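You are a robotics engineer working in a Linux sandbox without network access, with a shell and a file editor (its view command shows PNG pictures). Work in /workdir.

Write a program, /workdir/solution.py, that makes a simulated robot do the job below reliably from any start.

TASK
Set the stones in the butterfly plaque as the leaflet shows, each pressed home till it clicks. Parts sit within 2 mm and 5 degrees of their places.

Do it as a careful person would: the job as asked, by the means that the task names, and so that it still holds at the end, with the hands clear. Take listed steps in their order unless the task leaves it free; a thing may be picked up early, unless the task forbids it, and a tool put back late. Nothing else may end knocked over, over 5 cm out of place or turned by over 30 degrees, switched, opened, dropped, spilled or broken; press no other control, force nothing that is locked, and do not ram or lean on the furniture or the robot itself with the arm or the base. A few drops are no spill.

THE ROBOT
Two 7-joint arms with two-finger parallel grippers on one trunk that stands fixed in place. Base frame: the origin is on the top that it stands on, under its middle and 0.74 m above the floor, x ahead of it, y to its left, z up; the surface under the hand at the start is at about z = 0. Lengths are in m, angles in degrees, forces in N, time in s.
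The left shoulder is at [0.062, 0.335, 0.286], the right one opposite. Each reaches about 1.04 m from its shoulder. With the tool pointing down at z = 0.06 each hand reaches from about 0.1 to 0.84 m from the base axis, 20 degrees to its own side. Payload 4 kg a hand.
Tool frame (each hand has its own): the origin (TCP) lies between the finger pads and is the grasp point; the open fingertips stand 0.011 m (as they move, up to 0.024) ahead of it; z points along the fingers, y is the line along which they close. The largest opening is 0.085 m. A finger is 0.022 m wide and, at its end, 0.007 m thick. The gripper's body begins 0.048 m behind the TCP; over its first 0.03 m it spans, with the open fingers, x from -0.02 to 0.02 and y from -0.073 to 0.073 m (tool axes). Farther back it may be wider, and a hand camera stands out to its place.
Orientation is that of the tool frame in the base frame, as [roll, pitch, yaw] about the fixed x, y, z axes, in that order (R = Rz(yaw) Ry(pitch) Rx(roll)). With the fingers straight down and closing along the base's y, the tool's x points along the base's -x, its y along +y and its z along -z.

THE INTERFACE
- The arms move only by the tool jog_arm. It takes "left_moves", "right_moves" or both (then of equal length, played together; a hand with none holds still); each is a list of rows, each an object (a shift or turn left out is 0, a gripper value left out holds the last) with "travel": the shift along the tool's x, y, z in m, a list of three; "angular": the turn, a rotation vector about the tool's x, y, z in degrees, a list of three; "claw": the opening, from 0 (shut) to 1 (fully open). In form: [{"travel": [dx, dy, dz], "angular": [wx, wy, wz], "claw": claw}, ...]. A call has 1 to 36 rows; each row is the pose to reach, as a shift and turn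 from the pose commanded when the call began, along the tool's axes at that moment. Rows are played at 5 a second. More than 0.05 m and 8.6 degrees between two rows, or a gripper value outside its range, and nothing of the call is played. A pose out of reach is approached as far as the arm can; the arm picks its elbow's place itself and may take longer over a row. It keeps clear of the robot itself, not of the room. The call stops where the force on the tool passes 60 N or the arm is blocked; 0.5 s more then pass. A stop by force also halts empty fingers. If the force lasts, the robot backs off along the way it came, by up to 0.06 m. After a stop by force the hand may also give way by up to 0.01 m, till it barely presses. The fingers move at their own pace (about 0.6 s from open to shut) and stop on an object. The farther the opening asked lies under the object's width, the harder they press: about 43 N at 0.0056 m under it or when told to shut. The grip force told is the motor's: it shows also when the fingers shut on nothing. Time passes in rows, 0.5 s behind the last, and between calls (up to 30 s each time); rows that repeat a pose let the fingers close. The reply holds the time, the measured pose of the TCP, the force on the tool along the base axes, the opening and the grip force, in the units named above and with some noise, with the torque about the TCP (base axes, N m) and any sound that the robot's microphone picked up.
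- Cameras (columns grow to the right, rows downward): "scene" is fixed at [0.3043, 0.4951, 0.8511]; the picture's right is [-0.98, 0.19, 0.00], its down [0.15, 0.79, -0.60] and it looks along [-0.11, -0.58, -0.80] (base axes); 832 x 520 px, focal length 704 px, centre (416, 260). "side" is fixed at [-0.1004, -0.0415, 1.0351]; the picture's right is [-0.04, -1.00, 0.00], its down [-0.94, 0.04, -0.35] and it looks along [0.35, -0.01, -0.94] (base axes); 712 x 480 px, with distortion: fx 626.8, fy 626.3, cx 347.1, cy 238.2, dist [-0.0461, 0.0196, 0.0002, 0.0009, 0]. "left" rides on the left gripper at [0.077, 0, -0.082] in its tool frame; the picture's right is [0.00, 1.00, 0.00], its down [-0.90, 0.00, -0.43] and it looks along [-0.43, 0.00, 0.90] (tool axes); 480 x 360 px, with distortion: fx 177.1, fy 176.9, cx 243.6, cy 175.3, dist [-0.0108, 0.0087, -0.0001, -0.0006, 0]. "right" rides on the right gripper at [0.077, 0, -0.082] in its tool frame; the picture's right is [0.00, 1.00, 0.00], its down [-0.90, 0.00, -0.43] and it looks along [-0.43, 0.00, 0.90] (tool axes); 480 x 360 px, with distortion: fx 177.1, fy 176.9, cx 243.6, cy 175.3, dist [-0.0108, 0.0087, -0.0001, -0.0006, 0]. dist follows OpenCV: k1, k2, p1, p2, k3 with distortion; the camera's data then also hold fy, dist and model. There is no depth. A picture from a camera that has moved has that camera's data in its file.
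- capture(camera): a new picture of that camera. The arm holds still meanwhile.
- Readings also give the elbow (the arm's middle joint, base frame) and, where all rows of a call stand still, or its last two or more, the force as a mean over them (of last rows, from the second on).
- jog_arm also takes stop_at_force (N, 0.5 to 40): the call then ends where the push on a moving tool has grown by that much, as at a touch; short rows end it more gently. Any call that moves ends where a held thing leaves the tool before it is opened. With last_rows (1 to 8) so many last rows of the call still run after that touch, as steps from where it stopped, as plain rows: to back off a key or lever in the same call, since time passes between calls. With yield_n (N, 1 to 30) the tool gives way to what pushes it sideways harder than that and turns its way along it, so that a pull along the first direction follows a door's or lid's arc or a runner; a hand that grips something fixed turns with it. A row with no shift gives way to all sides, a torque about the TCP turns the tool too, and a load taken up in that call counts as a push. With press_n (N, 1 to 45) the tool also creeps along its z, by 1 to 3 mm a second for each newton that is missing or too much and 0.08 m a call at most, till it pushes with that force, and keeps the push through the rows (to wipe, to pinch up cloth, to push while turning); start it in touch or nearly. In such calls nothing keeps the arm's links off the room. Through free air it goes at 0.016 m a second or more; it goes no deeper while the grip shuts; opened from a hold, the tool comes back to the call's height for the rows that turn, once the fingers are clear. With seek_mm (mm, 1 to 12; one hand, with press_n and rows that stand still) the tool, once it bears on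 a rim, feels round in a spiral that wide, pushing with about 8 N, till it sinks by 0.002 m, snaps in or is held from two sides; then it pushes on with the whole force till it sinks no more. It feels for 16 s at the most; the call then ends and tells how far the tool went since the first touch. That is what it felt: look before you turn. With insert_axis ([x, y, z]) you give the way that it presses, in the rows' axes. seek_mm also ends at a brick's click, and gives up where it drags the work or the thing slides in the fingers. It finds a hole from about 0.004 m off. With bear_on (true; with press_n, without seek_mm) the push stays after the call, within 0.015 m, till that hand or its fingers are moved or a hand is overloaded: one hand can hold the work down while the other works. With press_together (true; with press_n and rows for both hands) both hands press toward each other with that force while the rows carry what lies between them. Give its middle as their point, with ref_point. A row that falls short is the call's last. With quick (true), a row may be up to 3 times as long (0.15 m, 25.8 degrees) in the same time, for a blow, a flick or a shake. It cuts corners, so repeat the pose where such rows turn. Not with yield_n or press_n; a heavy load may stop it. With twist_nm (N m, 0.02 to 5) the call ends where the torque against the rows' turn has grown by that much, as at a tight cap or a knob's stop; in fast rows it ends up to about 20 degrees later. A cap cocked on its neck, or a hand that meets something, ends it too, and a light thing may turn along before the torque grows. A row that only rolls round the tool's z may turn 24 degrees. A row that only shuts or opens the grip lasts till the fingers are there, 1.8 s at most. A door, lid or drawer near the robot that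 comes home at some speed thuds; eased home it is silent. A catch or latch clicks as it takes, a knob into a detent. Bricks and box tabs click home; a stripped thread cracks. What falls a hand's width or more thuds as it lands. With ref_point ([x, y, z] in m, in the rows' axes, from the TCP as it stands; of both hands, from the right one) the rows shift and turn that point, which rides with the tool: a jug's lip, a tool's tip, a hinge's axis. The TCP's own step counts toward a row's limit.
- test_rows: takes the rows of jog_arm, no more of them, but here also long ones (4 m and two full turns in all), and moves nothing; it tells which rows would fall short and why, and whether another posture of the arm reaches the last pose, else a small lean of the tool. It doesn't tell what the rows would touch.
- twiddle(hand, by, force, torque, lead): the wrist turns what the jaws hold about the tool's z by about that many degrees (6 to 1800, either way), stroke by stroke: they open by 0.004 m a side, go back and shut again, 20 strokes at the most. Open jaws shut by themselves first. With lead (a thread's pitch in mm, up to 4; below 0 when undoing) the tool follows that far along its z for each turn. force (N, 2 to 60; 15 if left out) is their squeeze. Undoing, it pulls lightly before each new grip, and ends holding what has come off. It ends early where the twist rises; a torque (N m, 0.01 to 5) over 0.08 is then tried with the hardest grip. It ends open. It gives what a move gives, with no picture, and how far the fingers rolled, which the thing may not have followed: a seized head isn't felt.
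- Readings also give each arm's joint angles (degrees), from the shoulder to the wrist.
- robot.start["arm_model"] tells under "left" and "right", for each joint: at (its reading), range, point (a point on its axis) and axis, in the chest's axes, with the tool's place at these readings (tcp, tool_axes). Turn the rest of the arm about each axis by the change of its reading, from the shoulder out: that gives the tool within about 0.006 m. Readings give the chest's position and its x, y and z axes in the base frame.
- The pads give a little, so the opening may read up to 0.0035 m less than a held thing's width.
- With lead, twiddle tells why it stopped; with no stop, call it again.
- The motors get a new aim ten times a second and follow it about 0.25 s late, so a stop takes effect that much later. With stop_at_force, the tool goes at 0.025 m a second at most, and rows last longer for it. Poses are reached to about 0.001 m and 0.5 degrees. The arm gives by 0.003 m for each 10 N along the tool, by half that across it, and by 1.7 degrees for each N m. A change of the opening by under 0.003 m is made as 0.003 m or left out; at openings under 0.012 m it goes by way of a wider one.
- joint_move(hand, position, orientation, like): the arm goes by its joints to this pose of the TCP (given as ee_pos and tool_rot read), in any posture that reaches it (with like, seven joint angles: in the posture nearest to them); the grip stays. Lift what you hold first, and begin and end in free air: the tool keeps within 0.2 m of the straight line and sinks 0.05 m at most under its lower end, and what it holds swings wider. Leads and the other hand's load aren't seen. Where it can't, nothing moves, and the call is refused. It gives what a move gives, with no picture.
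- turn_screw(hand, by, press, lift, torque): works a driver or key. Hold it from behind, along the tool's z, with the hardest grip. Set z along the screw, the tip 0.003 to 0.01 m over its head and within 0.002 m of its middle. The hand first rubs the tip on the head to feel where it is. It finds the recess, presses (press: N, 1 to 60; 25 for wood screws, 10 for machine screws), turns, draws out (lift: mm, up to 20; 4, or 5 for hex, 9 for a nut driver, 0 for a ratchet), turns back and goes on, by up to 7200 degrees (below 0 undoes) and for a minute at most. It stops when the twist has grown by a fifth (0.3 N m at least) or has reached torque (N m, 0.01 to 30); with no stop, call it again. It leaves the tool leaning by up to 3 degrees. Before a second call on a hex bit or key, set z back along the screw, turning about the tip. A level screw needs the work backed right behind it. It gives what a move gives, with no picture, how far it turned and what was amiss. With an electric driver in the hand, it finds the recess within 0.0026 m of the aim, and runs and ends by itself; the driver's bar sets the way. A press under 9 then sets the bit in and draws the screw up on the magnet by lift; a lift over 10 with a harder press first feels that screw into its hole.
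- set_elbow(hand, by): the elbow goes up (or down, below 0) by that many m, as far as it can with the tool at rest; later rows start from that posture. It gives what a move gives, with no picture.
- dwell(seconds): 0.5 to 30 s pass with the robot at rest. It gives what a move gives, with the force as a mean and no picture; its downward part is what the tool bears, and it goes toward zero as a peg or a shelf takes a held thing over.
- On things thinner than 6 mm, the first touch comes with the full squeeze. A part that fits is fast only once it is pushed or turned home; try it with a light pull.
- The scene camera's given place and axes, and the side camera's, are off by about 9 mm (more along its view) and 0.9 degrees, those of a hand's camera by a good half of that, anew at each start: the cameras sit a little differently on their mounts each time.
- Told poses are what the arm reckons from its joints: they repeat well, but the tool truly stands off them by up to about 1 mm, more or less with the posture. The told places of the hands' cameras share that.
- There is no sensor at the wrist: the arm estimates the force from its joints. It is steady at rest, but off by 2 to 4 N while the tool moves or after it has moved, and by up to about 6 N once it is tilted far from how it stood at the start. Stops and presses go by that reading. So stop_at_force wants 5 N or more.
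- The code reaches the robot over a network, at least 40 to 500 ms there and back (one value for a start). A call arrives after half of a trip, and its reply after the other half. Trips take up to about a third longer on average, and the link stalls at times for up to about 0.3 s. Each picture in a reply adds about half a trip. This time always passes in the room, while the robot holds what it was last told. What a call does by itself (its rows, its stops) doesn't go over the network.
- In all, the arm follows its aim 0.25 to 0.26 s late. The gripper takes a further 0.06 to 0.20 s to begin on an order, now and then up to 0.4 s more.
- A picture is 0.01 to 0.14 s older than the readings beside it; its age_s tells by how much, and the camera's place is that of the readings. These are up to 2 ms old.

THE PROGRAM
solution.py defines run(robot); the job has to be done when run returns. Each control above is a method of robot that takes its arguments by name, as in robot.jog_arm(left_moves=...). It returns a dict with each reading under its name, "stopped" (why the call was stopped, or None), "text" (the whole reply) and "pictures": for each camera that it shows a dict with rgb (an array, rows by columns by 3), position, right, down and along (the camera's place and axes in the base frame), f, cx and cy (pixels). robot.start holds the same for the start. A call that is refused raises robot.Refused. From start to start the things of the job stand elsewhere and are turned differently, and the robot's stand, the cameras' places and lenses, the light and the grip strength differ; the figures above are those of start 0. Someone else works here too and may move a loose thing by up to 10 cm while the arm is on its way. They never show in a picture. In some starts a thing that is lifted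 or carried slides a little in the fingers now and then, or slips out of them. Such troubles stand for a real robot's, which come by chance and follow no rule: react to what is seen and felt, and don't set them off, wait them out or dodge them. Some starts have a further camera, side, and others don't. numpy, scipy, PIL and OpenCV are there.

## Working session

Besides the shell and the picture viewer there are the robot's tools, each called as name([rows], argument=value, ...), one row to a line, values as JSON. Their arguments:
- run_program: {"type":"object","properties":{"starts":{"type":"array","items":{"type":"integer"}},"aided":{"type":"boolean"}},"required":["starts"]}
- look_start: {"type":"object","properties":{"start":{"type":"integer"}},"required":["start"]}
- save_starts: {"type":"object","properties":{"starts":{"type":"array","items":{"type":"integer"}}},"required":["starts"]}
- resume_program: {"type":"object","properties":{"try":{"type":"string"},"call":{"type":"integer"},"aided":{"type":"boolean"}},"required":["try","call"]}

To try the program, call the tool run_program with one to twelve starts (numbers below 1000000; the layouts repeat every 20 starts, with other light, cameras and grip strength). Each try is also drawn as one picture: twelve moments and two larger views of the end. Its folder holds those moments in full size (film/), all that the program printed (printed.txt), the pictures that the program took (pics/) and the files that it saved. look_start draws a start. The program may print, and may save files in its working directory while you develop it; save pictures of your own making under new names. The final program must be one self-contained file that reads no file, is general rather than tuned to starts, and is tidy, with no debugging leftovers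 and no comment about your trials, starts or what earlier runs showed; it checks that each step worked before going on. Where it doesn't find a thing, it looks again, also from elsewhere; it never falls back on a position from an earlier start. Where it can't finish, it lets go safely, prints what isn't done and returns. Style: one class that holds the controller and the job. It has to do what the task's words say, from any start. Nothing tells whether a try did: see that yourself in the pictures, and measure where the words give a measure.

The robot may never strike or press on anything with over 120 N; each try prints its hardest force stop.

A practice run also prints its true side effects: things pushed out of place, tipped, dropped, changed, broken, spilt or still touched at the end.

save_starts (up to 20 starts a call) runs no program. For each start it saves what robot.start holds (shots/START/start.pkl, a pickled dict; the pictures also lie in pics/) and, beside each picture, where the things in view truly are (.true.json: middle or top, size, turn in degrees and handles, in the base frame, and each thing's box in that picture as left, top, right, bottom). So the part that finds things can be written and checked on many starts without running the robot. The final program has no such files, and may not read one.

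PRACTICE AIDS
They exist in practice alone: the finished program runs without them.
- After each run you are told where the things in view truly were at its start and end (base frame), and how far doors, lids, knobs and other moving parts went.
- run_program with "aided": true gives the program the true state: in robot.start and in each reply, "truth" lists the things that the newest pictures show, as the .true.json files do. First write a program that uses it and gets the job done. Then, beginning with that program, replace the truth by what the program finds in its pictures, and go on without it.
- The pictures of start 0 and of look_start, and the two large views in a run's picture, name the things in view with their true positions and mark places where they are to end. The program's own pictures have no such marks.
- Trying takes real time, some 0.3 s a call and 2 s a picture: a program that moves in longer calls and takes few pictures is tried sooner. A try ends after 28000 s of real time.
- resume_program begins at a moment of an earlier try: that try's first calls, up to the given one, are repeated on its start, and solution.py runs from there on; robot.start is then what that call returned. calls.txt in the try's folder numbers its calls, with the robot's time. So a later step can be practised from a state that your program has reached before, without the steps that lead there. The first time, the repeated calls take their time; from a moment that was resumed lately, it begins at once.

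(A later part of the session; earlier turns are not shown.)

```bash
cd /workdir && ls -la . src dev runs | head -100
```

```text
.:
total 84
drwxr-xr-x  9 agent agent  4096 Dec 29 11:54 .
drwxr-xr-x 22 root  root   4096 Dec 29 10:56 ..
drwxr-xr-x  2 agent agent  4096 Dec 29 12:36 __pycache__
-rwxr-xr-x  1 agent agent   110 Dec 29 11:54 build.sh
drwxr-xr-x  2 agent agent  4096 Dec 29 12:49 dev
drwxr-xr-x  2 agent agent  4096 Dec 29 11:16 pics
drwxr-xr-x 21 agent agent  4096 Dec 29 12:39 runs
drwxr-xr-x 22 agent agent  4096 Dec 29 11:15 shots
-rw-r--r--  1 agent agent 33320 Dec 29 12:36 solution.py
drwxr-xr-x  2 agent agent  4096 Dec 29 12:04 src
drwxr-xr-x  3 agent agent  4096 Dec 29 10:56 start0
-rw-r--r--  1 agent agent   532 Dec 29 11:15 truth.py

dev:
total 124
drwxr-xr-x 2 agent agent 4096 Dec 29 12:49 .
drwxr-xr-x 9 agent agent 4096 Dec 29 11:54 ..
-rw-r--r-- 1 agent agent 2402 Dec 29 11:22 base.py
-rw-r--r-- 1 agent agent  635 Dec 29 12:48 cal20.pkl
-rw-r--r-- 1 agent agent  635 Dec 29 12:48 cal21.pkl
-rw-r--r-- 1 agent agent  635 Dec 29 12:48 cal22.pkl
-rw-r--r-- 1 agent agent  796 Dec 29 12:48 cal23.pkl
-rw-r--r-- 1 agent agent  635 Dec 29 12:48 cal24.pkl
-rw-r--r-- 1 agent agent  476 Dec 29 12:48 cal25.pkl
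-rw-r--r-- 1 agent agent  635 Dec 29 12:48 cal26.pkl
-rw-r--r-- 1 agent agent  476 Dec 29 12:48 cal27.pkl
-rw-r--r-- 1 agent agent  796 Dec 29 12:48 cal28.pkl
-rw-r--r-- 1 agent agent  635 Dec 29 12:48 cal29.pkl
-rw-r--r-- 1 agent agent 1051 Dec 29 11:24 cam.py
-rw-r--r-- 1 agent agent 3347 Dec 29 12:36 collect.py
-rw-r--r-- 1 agent agent 1591 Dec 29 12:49 data.py
-rw-r--r-- 1 agent agent  970 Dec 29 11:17 e1.py
-rw-r--r-- 1 agent agent 1990 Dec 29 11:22 e2.py
-rw-r--r-- 1 agent agent 1282 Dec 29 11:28 e3.py
-rw-r--r-- 1 agent agent 2486 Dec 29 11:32 e4.py
-rw-r--r-- 1 agent agent 1410 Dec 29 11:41 e5.py
-rw-r--r-- 1 agent agent 2113 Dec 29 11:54 fake.py
-rw-r--r-- 1 agent agent 2220 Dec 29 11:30 fit2.py
-rw-r--r-- 1 agent agent 1765 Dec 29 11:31 fit3.py
-rw-r--r-- 1 agent agent 4482 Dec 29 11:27 fitplaque.py
-rw-r--r-- 1 agent agent  566 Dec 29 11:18 mont.py
-rw-r--r-- 1 agent agent 1289 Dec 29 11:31 plq.pkl
-rw-r--r-- 1 agent agent  366 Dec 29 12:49 show.py
-rw-r--r-- 1 agent agent  866 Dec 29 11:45 stats.py
-rw-r--r-- 1 agent agent 1569 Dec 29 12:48 t_cal.py

runs:
total 84
drwxr-xr-x 21 agent agent 4096 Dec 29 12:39 .
drwxr-xr-x  9 agent agent 4096 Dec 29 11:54 ..
drwxr-xr-x  3 agent agent 4096 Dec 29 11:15 002_start11
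drwxr-xr-x  4 agent agent 4096 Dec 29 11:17 003_start0
drwxr-xr-x  4 agent agent 4096 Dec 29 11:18 004_start0
drwxr-xr-x  4 agent agent 4096 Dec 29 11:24 005_start11
drwxr-xr-x  4 agent agent 4096 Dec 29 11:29 006_start11
drwxr-xr-x  4 agent agent 4096 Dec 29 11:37 007_start11
drwxr-xr-x  4 agent agent 4096 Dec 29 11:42 008_start11
drwxr-xr-x  4 agent agent 4096 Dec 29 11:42 008_start3
drwxr-xr-x  4 agent agent 4096 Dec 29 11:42 008_start8
drwxr-xr-x  4 agent agent 4096 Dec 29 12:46 009_start20
drwxr-xr-x  4 agent agent 4096 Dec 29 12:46 009_start21
drwxr-xr-x  4 agent agent 4096 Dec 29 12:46 009_start22
drwxr-xr-x  4 agent agent 4096 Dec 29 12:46 009_start23
drwxr-xr-x  4 agent agent 4096 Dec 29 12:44 009_start24
drwxr-xr-x  4 agent agent 4096 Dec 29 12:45 009_start25
drwxr-xr-x  4 agent agent 4096 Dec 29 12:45 009_start26
drwxr-xr-x  4 agent agent 4096 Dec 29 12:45 009_start27
drwxr-xr-x  4 agent agent 4096 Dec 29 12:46 009_start28
drwxr-xr-x  4 agent agent 4096 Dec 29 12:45 009_start29

src:
total 56
drwxr-xr-x 2 agent agent  4096 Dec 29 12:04 .
drwxr-xr-x 9 agent agent  4096 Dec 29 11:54 ..
-rw-r--r-- 1 agent agent  2097 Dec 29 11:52 a_head.py
-rw-r--r-- 1 agent agent  8625 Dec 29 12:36 b_geo.py
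-rw-r--r-- 1 agent agent 11433 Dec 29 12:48 c_see.py
-rw-r--r-- 1 agent agent 13290 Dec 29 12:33 d_move.py
-rw-r--r-- 1 agent agent  3129 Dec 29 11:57 e_look.py
```

```bash
cd /workdir && cat src/a_head.py src/b_geo.py
```

```text
"""Sets the eleven stones in the butterfly plaque, in the order of the leaflet.

The hand cameras are calibrated on the plaque's outline.  Each stone is measured
from several sides, stood upright if it lies otherwise, and pressed into its
setting till it clicks.  Lengths are in metres, poses are 4 x 4 matrices in the
base frame, and a stone's z axis points from its flat base to its dome.
"""
from itertools import product
from types import SimpleNamespace as Record

import cv2
import numpy as np
from scipy import ndimage
from scipy.spatial.transform import Rotation

MM = 0.001
X, Y, Z = np.eye(3)
HANDS = {"left": 1, "right": -1}

# The robot.
WIDEST = 0.085
PAD_HALF = 0.011
UPPER_ARM, FOREARM, WRIST_TO_TCP = 0.4208, 0.3143, 0.3095
CAMERA_MOUNT = np.array([0.0769, 0.0, -0.0818])
CAMERA_TILT = 25.46
HAND_BALLS = np.array(
    [[0, y, -0.074, 0.030] for y in (-0.024, 0, 0.024)]
    + [[0.085, 0, -0.097, 0.031], [0.055, 0, -0.105, 0.028], [-0.038, 0, -0.097, 0.028]]
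    + [[0.062, y, -0.148, 0.030] for y in (-0.028, 0, 0.028)]
    + [[0, 0, z, 0.052] for z in (-0.122, -0.16, -0.2, -0.24, -0.275)]
    + [[0, 0, -WRIST_TO_TCP, 0.068]])

# The work.  The plaque's x axis points to the butterfly's head.
BLOCK_HALF, BLOCK_TOP = np.array([0.095, 0.115]), 0.024
BOARD_HALF, BOARD_TOP, BOARD_FRAME = np.array([0.080, 0.0575]), 0.010, 0.006
PLAQUE_HALF, PLAQUE_TOP, RIM_TOP = np.array([0.070, 0.096]), 0.0267, 0.0305
PLAQUE_OVALS = [(32.0, 50.2, 51.77, 28.98, 54.85), (32.0, -50.2, 51.77, 28.98, -54.85),
                (-32.41, 38.11, 45.83, 25.07, 137.81), (-32.41, -38.11, 45.83, 25.07, -137.81),
                (0.0, 0.0, 65.24, 14.75, 0.0)]
LEAFLET_LEAN = 24
STEPS = [("orange", 9, 0), ("orange", -37, 0), ("black", 49, 0), ("teal", 26, 42), ("teal", 26, -42),
         ("purple", -24, 36), ("purple", -24, -36), ("pink", 50, 76), ("pink", 50, -76),
         ("white", -54, 56), ("white", -54, -56)]
STONE_HEIGHT = 0.016
STONE_HALF = {kind: np.array(half) * MM for kind, half in dict(
    orange=(13, 9), black=(8, 8), teal=(13, 13), purple=(9, 9), pink=(8, 8), white=(8, 8)).items()}


# ---------------------------------------------------------------- poses and solids

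def length(vectors):
    return np.linalg.norm(vectors, axis=-1)


def unit(vectors):
    return vectors / length(vectors)[..., None]


def turn(vectors):
    """Rotation matrices of rotation vectors given in radians."""
    vectors = np.asarray(vectors, float)
    angle = length(vectors)[..., None, None] / np.pi
    cross = np.cross(np.eye(3), vectors[..., None, :])
    return np.eye(3) + np.sinc(angle) * cross + 0.5 * np.sinc(angle / 2) ** 2 * (cross @ cross)


def about(axis, degrees):
    return turn(np.multiply.outer(np.radians(degrees), axis))


def turn_vector(rotations):
    return Rotation.from_matrix(rotations).as_rotvec()


def pose(place=(0, 0, 0), rotation=np.eye(3)):
    result = np.zeros(np.broadcast_shapes(np.shape(place)[:-1], np.shape(rotation)[:-2]) + (4, 4))
    result[..., :3, :3], result[..., :3, 3], result[..., 3, 3] = rotation, place, 1
    return result


def shifted(poses, shift):
    return pose(poses[..., :3, 3] + shift, poses[..., :3, :3])


def placed(poses, points):
    """Points given in the frames of the poses, in the base frame."""
    return points @ np.swapaxes(poses[..., :3, :3], -1, -2) + poses[..., None, :3, 3]


def between(start, goal, shares):
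    """Poses on the straight way from start to goal."""
    swing = turn_vector(start[:3, :3].T @ goal[:3, :3])
    return pose(start[:3, 3] + np.outer(shares, goal[:3, 3] - start[:3, 3]),
                start[:3, :3] @ turn(np.outer(shares, swing)))


def apart(start, goal):
    """The distance and the angle, in degrees, between two poses."""
    return (length(goal[:3, 3] - start[:3, 3]),
            np.degrees(length(turn_vector(start[:3, :3].T @ goal[:3, :3]))))


def downward(heading, lean=0):
    """The tool pointing down, its camera toward the heading and raised by the lean."""
    return about(Z, heading) @ np.diag([1.0, -1.0, -1.0]) @ about(Y, lean)


def solid(frame, half, rounding=0.0):
    """A box whose edges along z are rounded."""
    return Record(inverse=np.linalg.inv(frame), half=np.asarray(half, float), rounding=rounding)


def slab(frame, half, top):
    """A box that stands on the table under the frame."""
    return solid(pose([*frame[:2, 3], 0], frame[:3, :3]), [*half, top])


def distance_to(body, points):
    """Signed distances from the points to a solid."""
    beyond = np.abs(points @ body.inverse[:3, :3].T + body.inverse[:3, 3]) - body.half
    a, b, c = beyond[..., 0] + body.rounding, beyond[..., 1] + body.rounding, beyond[..., 2]
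    side = np.hypot(a.clip(0), b.clip(0)) + np.maximum(a, b).clip(None, 0) - body.rounding
    return np.hypot(side.clip(0), c.clip(0)) + np.maximum(side, c).clip(None, 0)


def stone_solid(stone):
    half = STONE_HALF[stone.kind]
    return solid(stone.pose, [*half, STONE_HEIGHT / 2], 0 if stone.kind == "purple" else half[1])


# ---------------------------------------------------------------- the arms

def arm_model(start, hand):
    model = start["arm_model"][hand]
    chest = pose(start["chest position"], np.array(start["chest axes"]).T)
    tool = pose(model["tcp"], Rotation.from_matrix(np.array(model["tool_axes"]).T).as_matrix())
    return Record(side=HANDS[hand], at=np.radians(model["at"]), limits=np.radians(model["range"]).T,
                  points=placed(chest, np.array(model["point"])), tool=chest @ tool,
                  axes=unit(np.array(model["axis"]) @ chest[:3, :3].T))


def forward(arm, joints):
    """Tool poses, joint points and joint axes for rows of joint angles."""
    turns = turn((joints - arm.at)[..., None] * arm.axes)
    links = pose(arm.points - (turns @ arm.points[..., None])[..., 0], turns)
    for i in range(1, 7):
        links[:, i] = links[:, i - 1] @ links[:, i]
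    points = (links[..., :3, :3] @ arm.points[..., None])[..., 0] + links[..., :3, 3]
    return links[:, 6] @ arm.tool, points, (links[..., :3, :3] @ arm.axes[..., None])[..., 0]


def follow(arm, joints, goals, rounds=3):
    """The least joint motion toward the goals, as the arm makes it, and where it got there."""
    for _ in range(rounds):
        tool, points, axes = forward(arm, joints)
        error = np.c_[goals[:, :3, 3] - tool[:, :3, 3],
                      turn_vector(goals[:, :3, :3] @ np.swapaxes(tool[:, :3, :3], 1, 2))]
        rates = np.concatenate([np.cross(axes, tool[:, None, :3, 3] - points), axes], axis=2)
        gram = np.swapaxes(rates, 1, 2) @ rates + 1e-5 * np.eye(6)
        joints = joints + (rates @ np.linalg.solve(gram, error[..., None]))[..., 0]
    return joints, length(error) < 0.002


def in_range(arm, joints, margin):
    low, high = arm.limits
    return np.all((joints > low + np.radians(margin)) & (joints < high - np.radians(margin)), axis=-1)


def is_handy(arm, joints):
    """Whether the arm can move every way from there: off its limits and with a bent wrist."""
    return in_range(arm, joints, 6) & (np.abs(joints[..., 5]) > np.radians(18))


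def postures(arm, goals, swivels=(0, -40, 40)):
    """Elbow-up joint angles that reach the goals, with the index of the goal for each."""
    index = np.repeat(np.arange(len(goals)), 2 * len(swivels))
    swivel, flip = np.tile(np.array(list(product(np.radians(swivels), (1, -1)))), (len(goals), 1)).T
    goals = goals[index]
    x, y, z = (goals[:, :3, 3] - WRIST_TO_TCP * goals[:, :3, 2] - arm.points[1]).T
    bend = np.arccos(np.clip((x * x + y * y + z * z - UPPER_ARM ** 2 - FOREARM ** 2)
                             / (2 * UPPER_ARM * FOREARM), -1, 1))
    out, aside = FOREARM * np.sin(bend) * [np.cos(swivel), np.sin(swivel)]
    ahead = np.sqrt((x * x + y * y - aside ** 2).clip(0))
    joints = np.zeros((len(goals), 7))
    joints[:, 0] = np.arctan2(aside, ahead) - np.arctan2(arm.side * y, x)
    joints[:, 1] = np.arctan2(ahead, z) - np.arctan2(out, UPPER_ARM + FOREARM * np.cos(bend))
    joints[:, 2], joints[:, 3] = swivel, bend
    wrist = np.swapaxes(forward(arm, joints)[0][:, :3, :3], 1, 2) @ goals[:, :3, :3]
    joints[:, 4] = arm.side * np.arctan2(-flip * wrist[:, 1, 2], -flip * wrist[:, 0, 2])
    joints[:, 5] = flip * np.arccos(wrist[:, 2, 2].clip(-1, 1))
    joints[:, 6] = arm.side * np.arctan2(-flip * wrist[:, 2, 1], flip * wrist[:, 2, 0])
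    keep = in_range(arm, joints, 6) & (np.abs(joints[:, [0, 4]]).max(axis=1) < np.radians(140))
    if not keep.any():
        return joints[keep], index[keep]
    joints, reached = follow(arm, joints[keep], goals[keep])
    reached &= is_handy(arm, joints)
    return joints[reached], index[keep][reached]


def slide(arm, joints, goal):
    """The joint angles along a straight jog to the goal, or None if the arm can't follow it."""
    start = forward(arm, joints[None])[0][0]
    distance, angle = apart(start, goal)
    path = [joints]
    for step in between(start, goal, np.linspace(0, 1, 2 + int(max(distance / 0.015, angle / 4))))[1:]:
        after, reached = follow(arm, path[-1][None], step[None])
        smooth = np.abs(after - path[-1]).max() < 0.2 and abs(after[0, 5]) > np.radians(12)
        if not (reached[0] and smooth and in_range(arm, after[0], 3)):
            return None
        path.append(after[0])


def joint_path(first, last):
    return np.linspace(first, last, 2 + int(np.abs(last - first).max() / 0.03))


def roomy(room, margin):
    """Where a path keeps the margin or, having begun with less, doesn't lose what it has."""
    return room >= np.minimum(margin, np.maximum.accumulate(room) - 0.002)


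def tip_reach(opening):
    """How far the fingertips stand ahead of the TCP."""
    return np.sqrt(0.0575 ** 2 - (opening / 2 - 0.0057) ** 2) - 0.033


def hand_balls(opening):
    """Balls (x, y, z, radius) that cover the hand, in the tool frame."""
    pad = [(x, y, -z, 0) for x, y, z in product(np.linspace(-11, 11, 5), (0, 7.5), (0, 8, 16))]
    links = [(x, 7, -27, 8) for x in (-6, 6)] + [(x, 12, -42, 12) for x in (-5, 5)] + [(0, 15, -59, 21)]
    finger = np.array(pad + links) * MM + [0, opening / 2, tip_reach(opening), 0]
    finger = np.vstack([finger, [0, 0.040 + opening / 4, -0.066, 0.020]])
    return np.vstack([finger, finger * [1, -1, 1, 1], HAND_BALLS])


def link_balls(points):
    """Balls that cover the upper arm and the forearm, for rows of joint points."""
    shoulder, elbow, wrist = points[:, 1, None], points[:, 3, None], points[:, 5, None]
    share = np.linspace(0, 1, 6)[:, None]
    return (np.concatenate([elbow + 0.45 * share[::-1] * (shoulder - elbow),
                            elbow + 0.85 * share * (wrist - elbow)], axis=1), np.full(12, 0.068))
```

```bash
cd /workdir && cat src/c_see.py
```

```text
# ---------------------------------------------------------------- pictures

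def mounted(told, mount):
    """A camera's pose, corrected by the shift and the turn of its mount."""
    return told @ pose(mount[:3], turn(mount[3:]))


def project(view, points, camera=None):
    camera = view.camera if camera is None else camera
    local = (points - camera[:3, 3]) @ camera[:3, :3]
    x, y = np.moveaxis(local[..., :2] / local[..., 2:].clip(0.005), -1, 0).clip(-2.5, 2.5)
    k1, k2, p1, p2, k3 = view.dist
    r = x * x + y * y
    bulge = 1 + r * (k1 + r * (k2 + r * k3))
    return view.centre + view.focal * np.stack([x * bulge + 2 * p1 * x * y + p2 * (r + 2 * x * x),
                                                y * bulge + 2 * p2 * x * y + p1 * (r + 2 * y * y)], -1)


def rays(view, pixels):
    flat = (np.asarray(pixels, float) - view.centre) / view.focal
    flat = cv2.undistortPoints(flat.reshape(-1, 1, 2), np.eye(3), view.dist).reshape(flat.shape)
    return unit(np.concatenate([flat, np.ones_like(flat[..., :1])], -1)) @ view.camera[:3, :3].T


def on_level(view, pixels, height):
    """Where the rays through the pixels meet a level plane."""
    ways, eye = rays(view, pixels), view.camera[:3, 3]
    return eye + ways * ((height - eye[2]) / ways[..., 2:].clip(None, -0.05))


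def sample(image, pixels):
    """The image's values at the pixels, which may lie between its own; zero outside."""
    where = np.moveaxis(pixels, -1, 0)[::-1]
    if image.ndim == 2:
        return ndimage.map_coordinates(image, where, order=1)
    return np.stack([ndimage.map_coordinates(layer, where, order=1) for layer in np.moveaxis(image, -1, 0)], -1)


def free_pixels(view, tool, opening, margin):
    """1 where the picture isn't covered by the camera's own hand."""
    free = np.ones(view.rgb.shape[:2], np.uint8)
    balls = hand_balls(opening)[:-len(HAND_BALLS)]
    centres = placed(tool, balls[:, :3])
    pixels = project(view, centres)
    radii = view.focal[0] * balls[:, 3] / ((centres - view.camera[:3, 3]) @ view.camera[:3, 2])
    ring = about(Z, np.arange(0, 360, 30))[:, :2, 0]
    for finger in np.split(pixels[:, None] + (radii[:, None, None] + margin) * ring, 2):
        for part in (finger[:32], finger[30:]):
            cv2.fillConvexPoly(free, cv2.convexHull(part.reshape(-1, 2).astype(np.int32)), 0)
    free[305:] = 0
    return free.astype(np.float32)


def in_sight(eyes, points, bodies, skip=0.002):
    """Whether nothing stands between each point and the eye that looks at it."""
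    way = points[..., None, :] + (skip + np.arange(0, 0.12, 0.003))[:, None] * unit(eyes - points)[..., None, :]
    clear = np.ones(way.shape[:-2], bool)
    for body in bodies:
        if distance_to(body, points).min() < 0.12:
            clear &= distance_to(body, way).min(axis=-1) > 0
    return clear


def brightness(view):
    return view.rgb[..., 1].astype(np.float32)


def redness(view):
    """Red against green: about 0 on felt, 25 on wood and -25 on the mat, in light and in shade."""
    red, green = np.moveaxis(view.rgb[..., :2].astype(np.float32), -1, 0)
    return 200 * (red - green) / (red + green + 20)


def level_grid(half, step):
    """Points of a level grid round the origin, rows along x and columns along y."""
    x, y = (step * np.arange(-count, count + 1) for count in np.round(np.divide(half, step)))
    return np.stack(np.broadcast_arrays(x[:, None], y, 0), -1)


def best_fit(residuals, guess, prior, rounds=3):
    """Robust Gauss-Newton: the values that make the residuals, given in their own spread, least."""
    values = np.array(guess, float)
    for _ in range(rounds):
        error = residuals(values)
        slopes = np.stack([(residuals(values + step) - error) * 1e3 for step in np.diag(prior) / 1e3], 1)
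        weighted = slopes.T / (1 + error ** 2)
        values -= prior * np.linalg.solve(weighted @ slopes + np.eye(len(values)), weighted @ error + values / prior)
    return values


# ---------------------------------------------------------------- plaque, boards and leaflet

def oval_frames():
    return [(pose([x * MM, y * MM, 0], about(Z, angle)), np.array([a, b, 1]) * MM)
            for x, y, a, b, angle in PLAQUE_OVALS]


def on_plaque(points, margin=0.0):
    """For each of the plaque's ovals, which of the points, given in its frame, lie on it."""
    return np.array([length((placed(np.linalg.inv(frame), points) / (half + margin))[..., :2]) < 1
                     for frame, half in oval_frames()])


def plaque_outline():
    """Points on the plaque's upper edge, with the way off the plaque at each."""
    circle = about(Z, np.arange(0, 360, 4))[..., 0]
    points = np.concatenate([placed(frame, circle * half) for frame, half in oval_frames()])
    normals = np.concatenate([unit(circle / half) @ frame[:3, :3].T for frame, half in oval_frames()])
    on_body = np.arange(len(points)) >= 4 * len(circle)
    keep = (on_plaque(points, 0.005).sum(axis=0) == 1) & (~on_body | (points[:, 0] < -0.054))
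    return points[keep] + PLAQUE_TOP * Z, normals[keep]


def board_outline():
    """Points on the line between a board's frame and its felt, with the way onto the felt at each."""
    x, y = BOARD_HALF - BOARD_FRAME
    shares = np.linspace(-0.9, 0.9, 25)
    sides = [([side * x, share * y, BOARD_TOP], -side * X) for side in (1, -1) for share in shares]
    sides += [([share * x, side * y, BOARD_TOP], -side * Y) for side in (1, -1) for share in shares]
    return tuple(np.array(sides).swapaxes(0, 1))


def plaque_pattern(points):
    """How brightness and redness run over the block and round it."""
    gold, wood = on_plaque(points).any(axis=0), np.all(np.abs(points[..., :2]) < BLOCK_HALF, axis=-1)
    return np.stack([100.0 * gold, np.select([gold, wood], [8, 30], -25)], -1)


def board_pattern(points):
    beyond = (np.abs(points[..., :2]) - BOARD_HALF).max(axis=-1)
    return np.select([beyond < -BOARD_FRAME, beyond < 0], [3, 22], -25)[..., None]


def match_pattern(view, layers, pattern, half, height, angles):
    """How well a flat pattern, at its best angle, fits each place of the table; with the frames."""
    grid = level_grid((0.36, 0.66), 0.003) + [0.32, 0, height]
    pixels = project(view, grid)
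    level = np.stack([sample(layer(view), pixels) for layer in layers], -1).astype(np.float32)
    seen = sample(view.free, pixels) > 0.9
    level[~seen] = np.median(level[seen], axis=0)
    patch = level_grid([length(half)] * 2, 0.003)
    scores = np.array([cv2.matchTemplate(level, pattern(patch @ about(Z, angle)).astype(np.float32),
                                         cv2.TM_CCOEFF_NORMED) for angle in angles])
    edge = len(patch) // 2
    return scores.max(axis=0), pose(grid[edge:-edge, edge:-edge] * [1, 1, 0], about(Z, angles[scores.argmax(axis=0)]))


def find_edges(view, image, points, normals, radius, bodies):
    """Where the image falls most steeply along the normals near the points, for those that show an edge."""
    pixels = project(view, points)
    across = unit(project(view, points + MM * np.cross(normals, Z)) - pixels) @ [[0, 1], [-1, 0]]
    across *= np.sign(((project(view, points + MM * normals) - pixels) * across).sum(axis=1))[:, None]
    steps = np.arange(-radius - 2, radius + 2.1, 0.25)
    lines = pixels[:, None] + steps[:, None] * across[:, None]
    fall = -4 * ndimage.gaussian_filter1d(sample(image, lines), 3, order=1)[:, 7:-7]
    peak = 1 + fall[:, 1:-1].argmax(axis=1)
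    before, top, after = np.take_along_axis(fall, peak[:, None] + [-1, 0, 1], axis=1).T
    offset = steps[peak + 7] + 0.125 * (before - after) / np.minimum(before - 2 * top + after, -1e-6)
    seen = (sample(view.free, lines).min(axis=1) > 0.99) & in_sight(view.camera[:3, 3], points, bodies)
    found = seen & (top > 2.5) & (top >= np.maximum(before, after))
    return found, (pixels + offset[:, None] * across)[found], across[found], seen.sum()


def fit_outline(views, layer, outline, frame, radii, bodies=(), mount=None):
    """Lays a flat outline onto its edges in the views; given a mount, that is corrected too.

    Returns the frame, the mount, and how many of the points in sight then lie on an edge.
    """
    points, normals = outline
    values = np.r_[0, 0, 0, 0, [] if mount is None else mount]
    prior = np.array([0.01, 0.01, 0.05, 0.3] + [0.004] * 3 + [0.006] * 3)[:len(values)]

    def moved(values):
        return frame @ pose([*values[:2], 0], turn(values[2] * Z))

    def residuals(values):
        errors = []
        for view, (found, pixels, across, _) in zip(views, edges):
            camera = None if mount is None else mounted(view.told, values[4:])
            errors.append(((project(view, placed(moved(values), points[found]), camera) - pixels) * across).sum(axis=1))
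        return (np.concatenate(errors) + values[3]) / (0.2 * radius)

    for radius in radii:
        here = moved(values)
        edges = [find_edges(view, layer(view), placed(here, points), normals @ here[:3, :3].T, radius, bodies)
                 for view in views]
        values = best_fit(residuals, values, prior)
        for view in views if mount is not None else ():
            view.camera = mounted(view.told, values[4:])
    agreeing = np.sum(np.abs(residuals(values)) < 2)
    return Record(frame=moved(values), mount=values[4:], count=agreeing,
                  share=agreeing / max(1, sum(edge[3] for edge in edges)))


def find_plaque(view):
    scores, frames = match_pattern(view, (brightness, redness), plaque_pattern, BLOCK_HALF * 0.9,
                                   PLAQUE_TOP, np.arange(0, 360, 5))
    fit = fit_outline([view], brightness, plaque_outline(), frames.reshape(-1, 4, 4)[scores.argmax()], (4, 3, 2))
    return fit.frame if scores.max() > 0.6 and fit.share > 0.5 else None


def find_boards(view, block):
    scores, frames = match_pattern(view, (redness,), board_pattern, BOARD_HALF * 0.95, BOARD_TOP, np.arange(0, 180, 5))
    scores[distance_to(slab(block, BLOCK_HALF, 1), frames[..., :3, 3]) < 0.04] = 0
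    boards = []
    while scores.max() > 0.35:
        frame = frames.reshape(-1, 4, 4)[scores.argmax()]
        fit = fit_outline([view], redness, board_outline(), frame, (4, 3, 2))
        boards += [fit.frame] * int(fit.share > 0.55 and fit.count > 30)
        scores[length(frames[..., :3, 3] - frame[:3, 3]) < 0.1] = 0
    return boards


def find_leaflet(view, block):
    """The middle of the leaflet's foot, its x axis pointing away from the robot; None if not in sight."""
    grid = level_grid((0.12, 0.45), 0.002) + block[:3, 3] + 0.22 * X
    pixels = project(view, grid)
    colours = sample(view.rgb.astype(np.float32), pixels)
    seen = sample(view.free, pixels) > 0.9
    paper = (colours.min(axis=-1) > 1.05 * np.median(colours[seen, 1])) & (sample(redness(view), pixels) > -10)
    labels, count = ndimage.label(ndimage.binary_opening(paper & seen, iterations=3))
    if not count:
        return None
    sheet = labels == 1 + np.bincount(labels.ravel())[1:].argmax()
    front = grid[sheet.argmax(axis=0), np.arange(sheet.shape[1])][sheet.any(axis=0)]
    angles = np.arange(-35, 35.1, 0.5)
    depths = about(Z, angles)[..., 0] @ front.T
    on_foot = depths < depths.min(axis=1, keepdims=True) + 0.007
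    best = on_foot.sum(axis=1).argmax()
    if on_foot[best].sum() < 40:
        return None
    foot = front[on_foot[best]]
    return pose((foot[0] + foot[-1]) / 2, about(Z, angles[best]))
```

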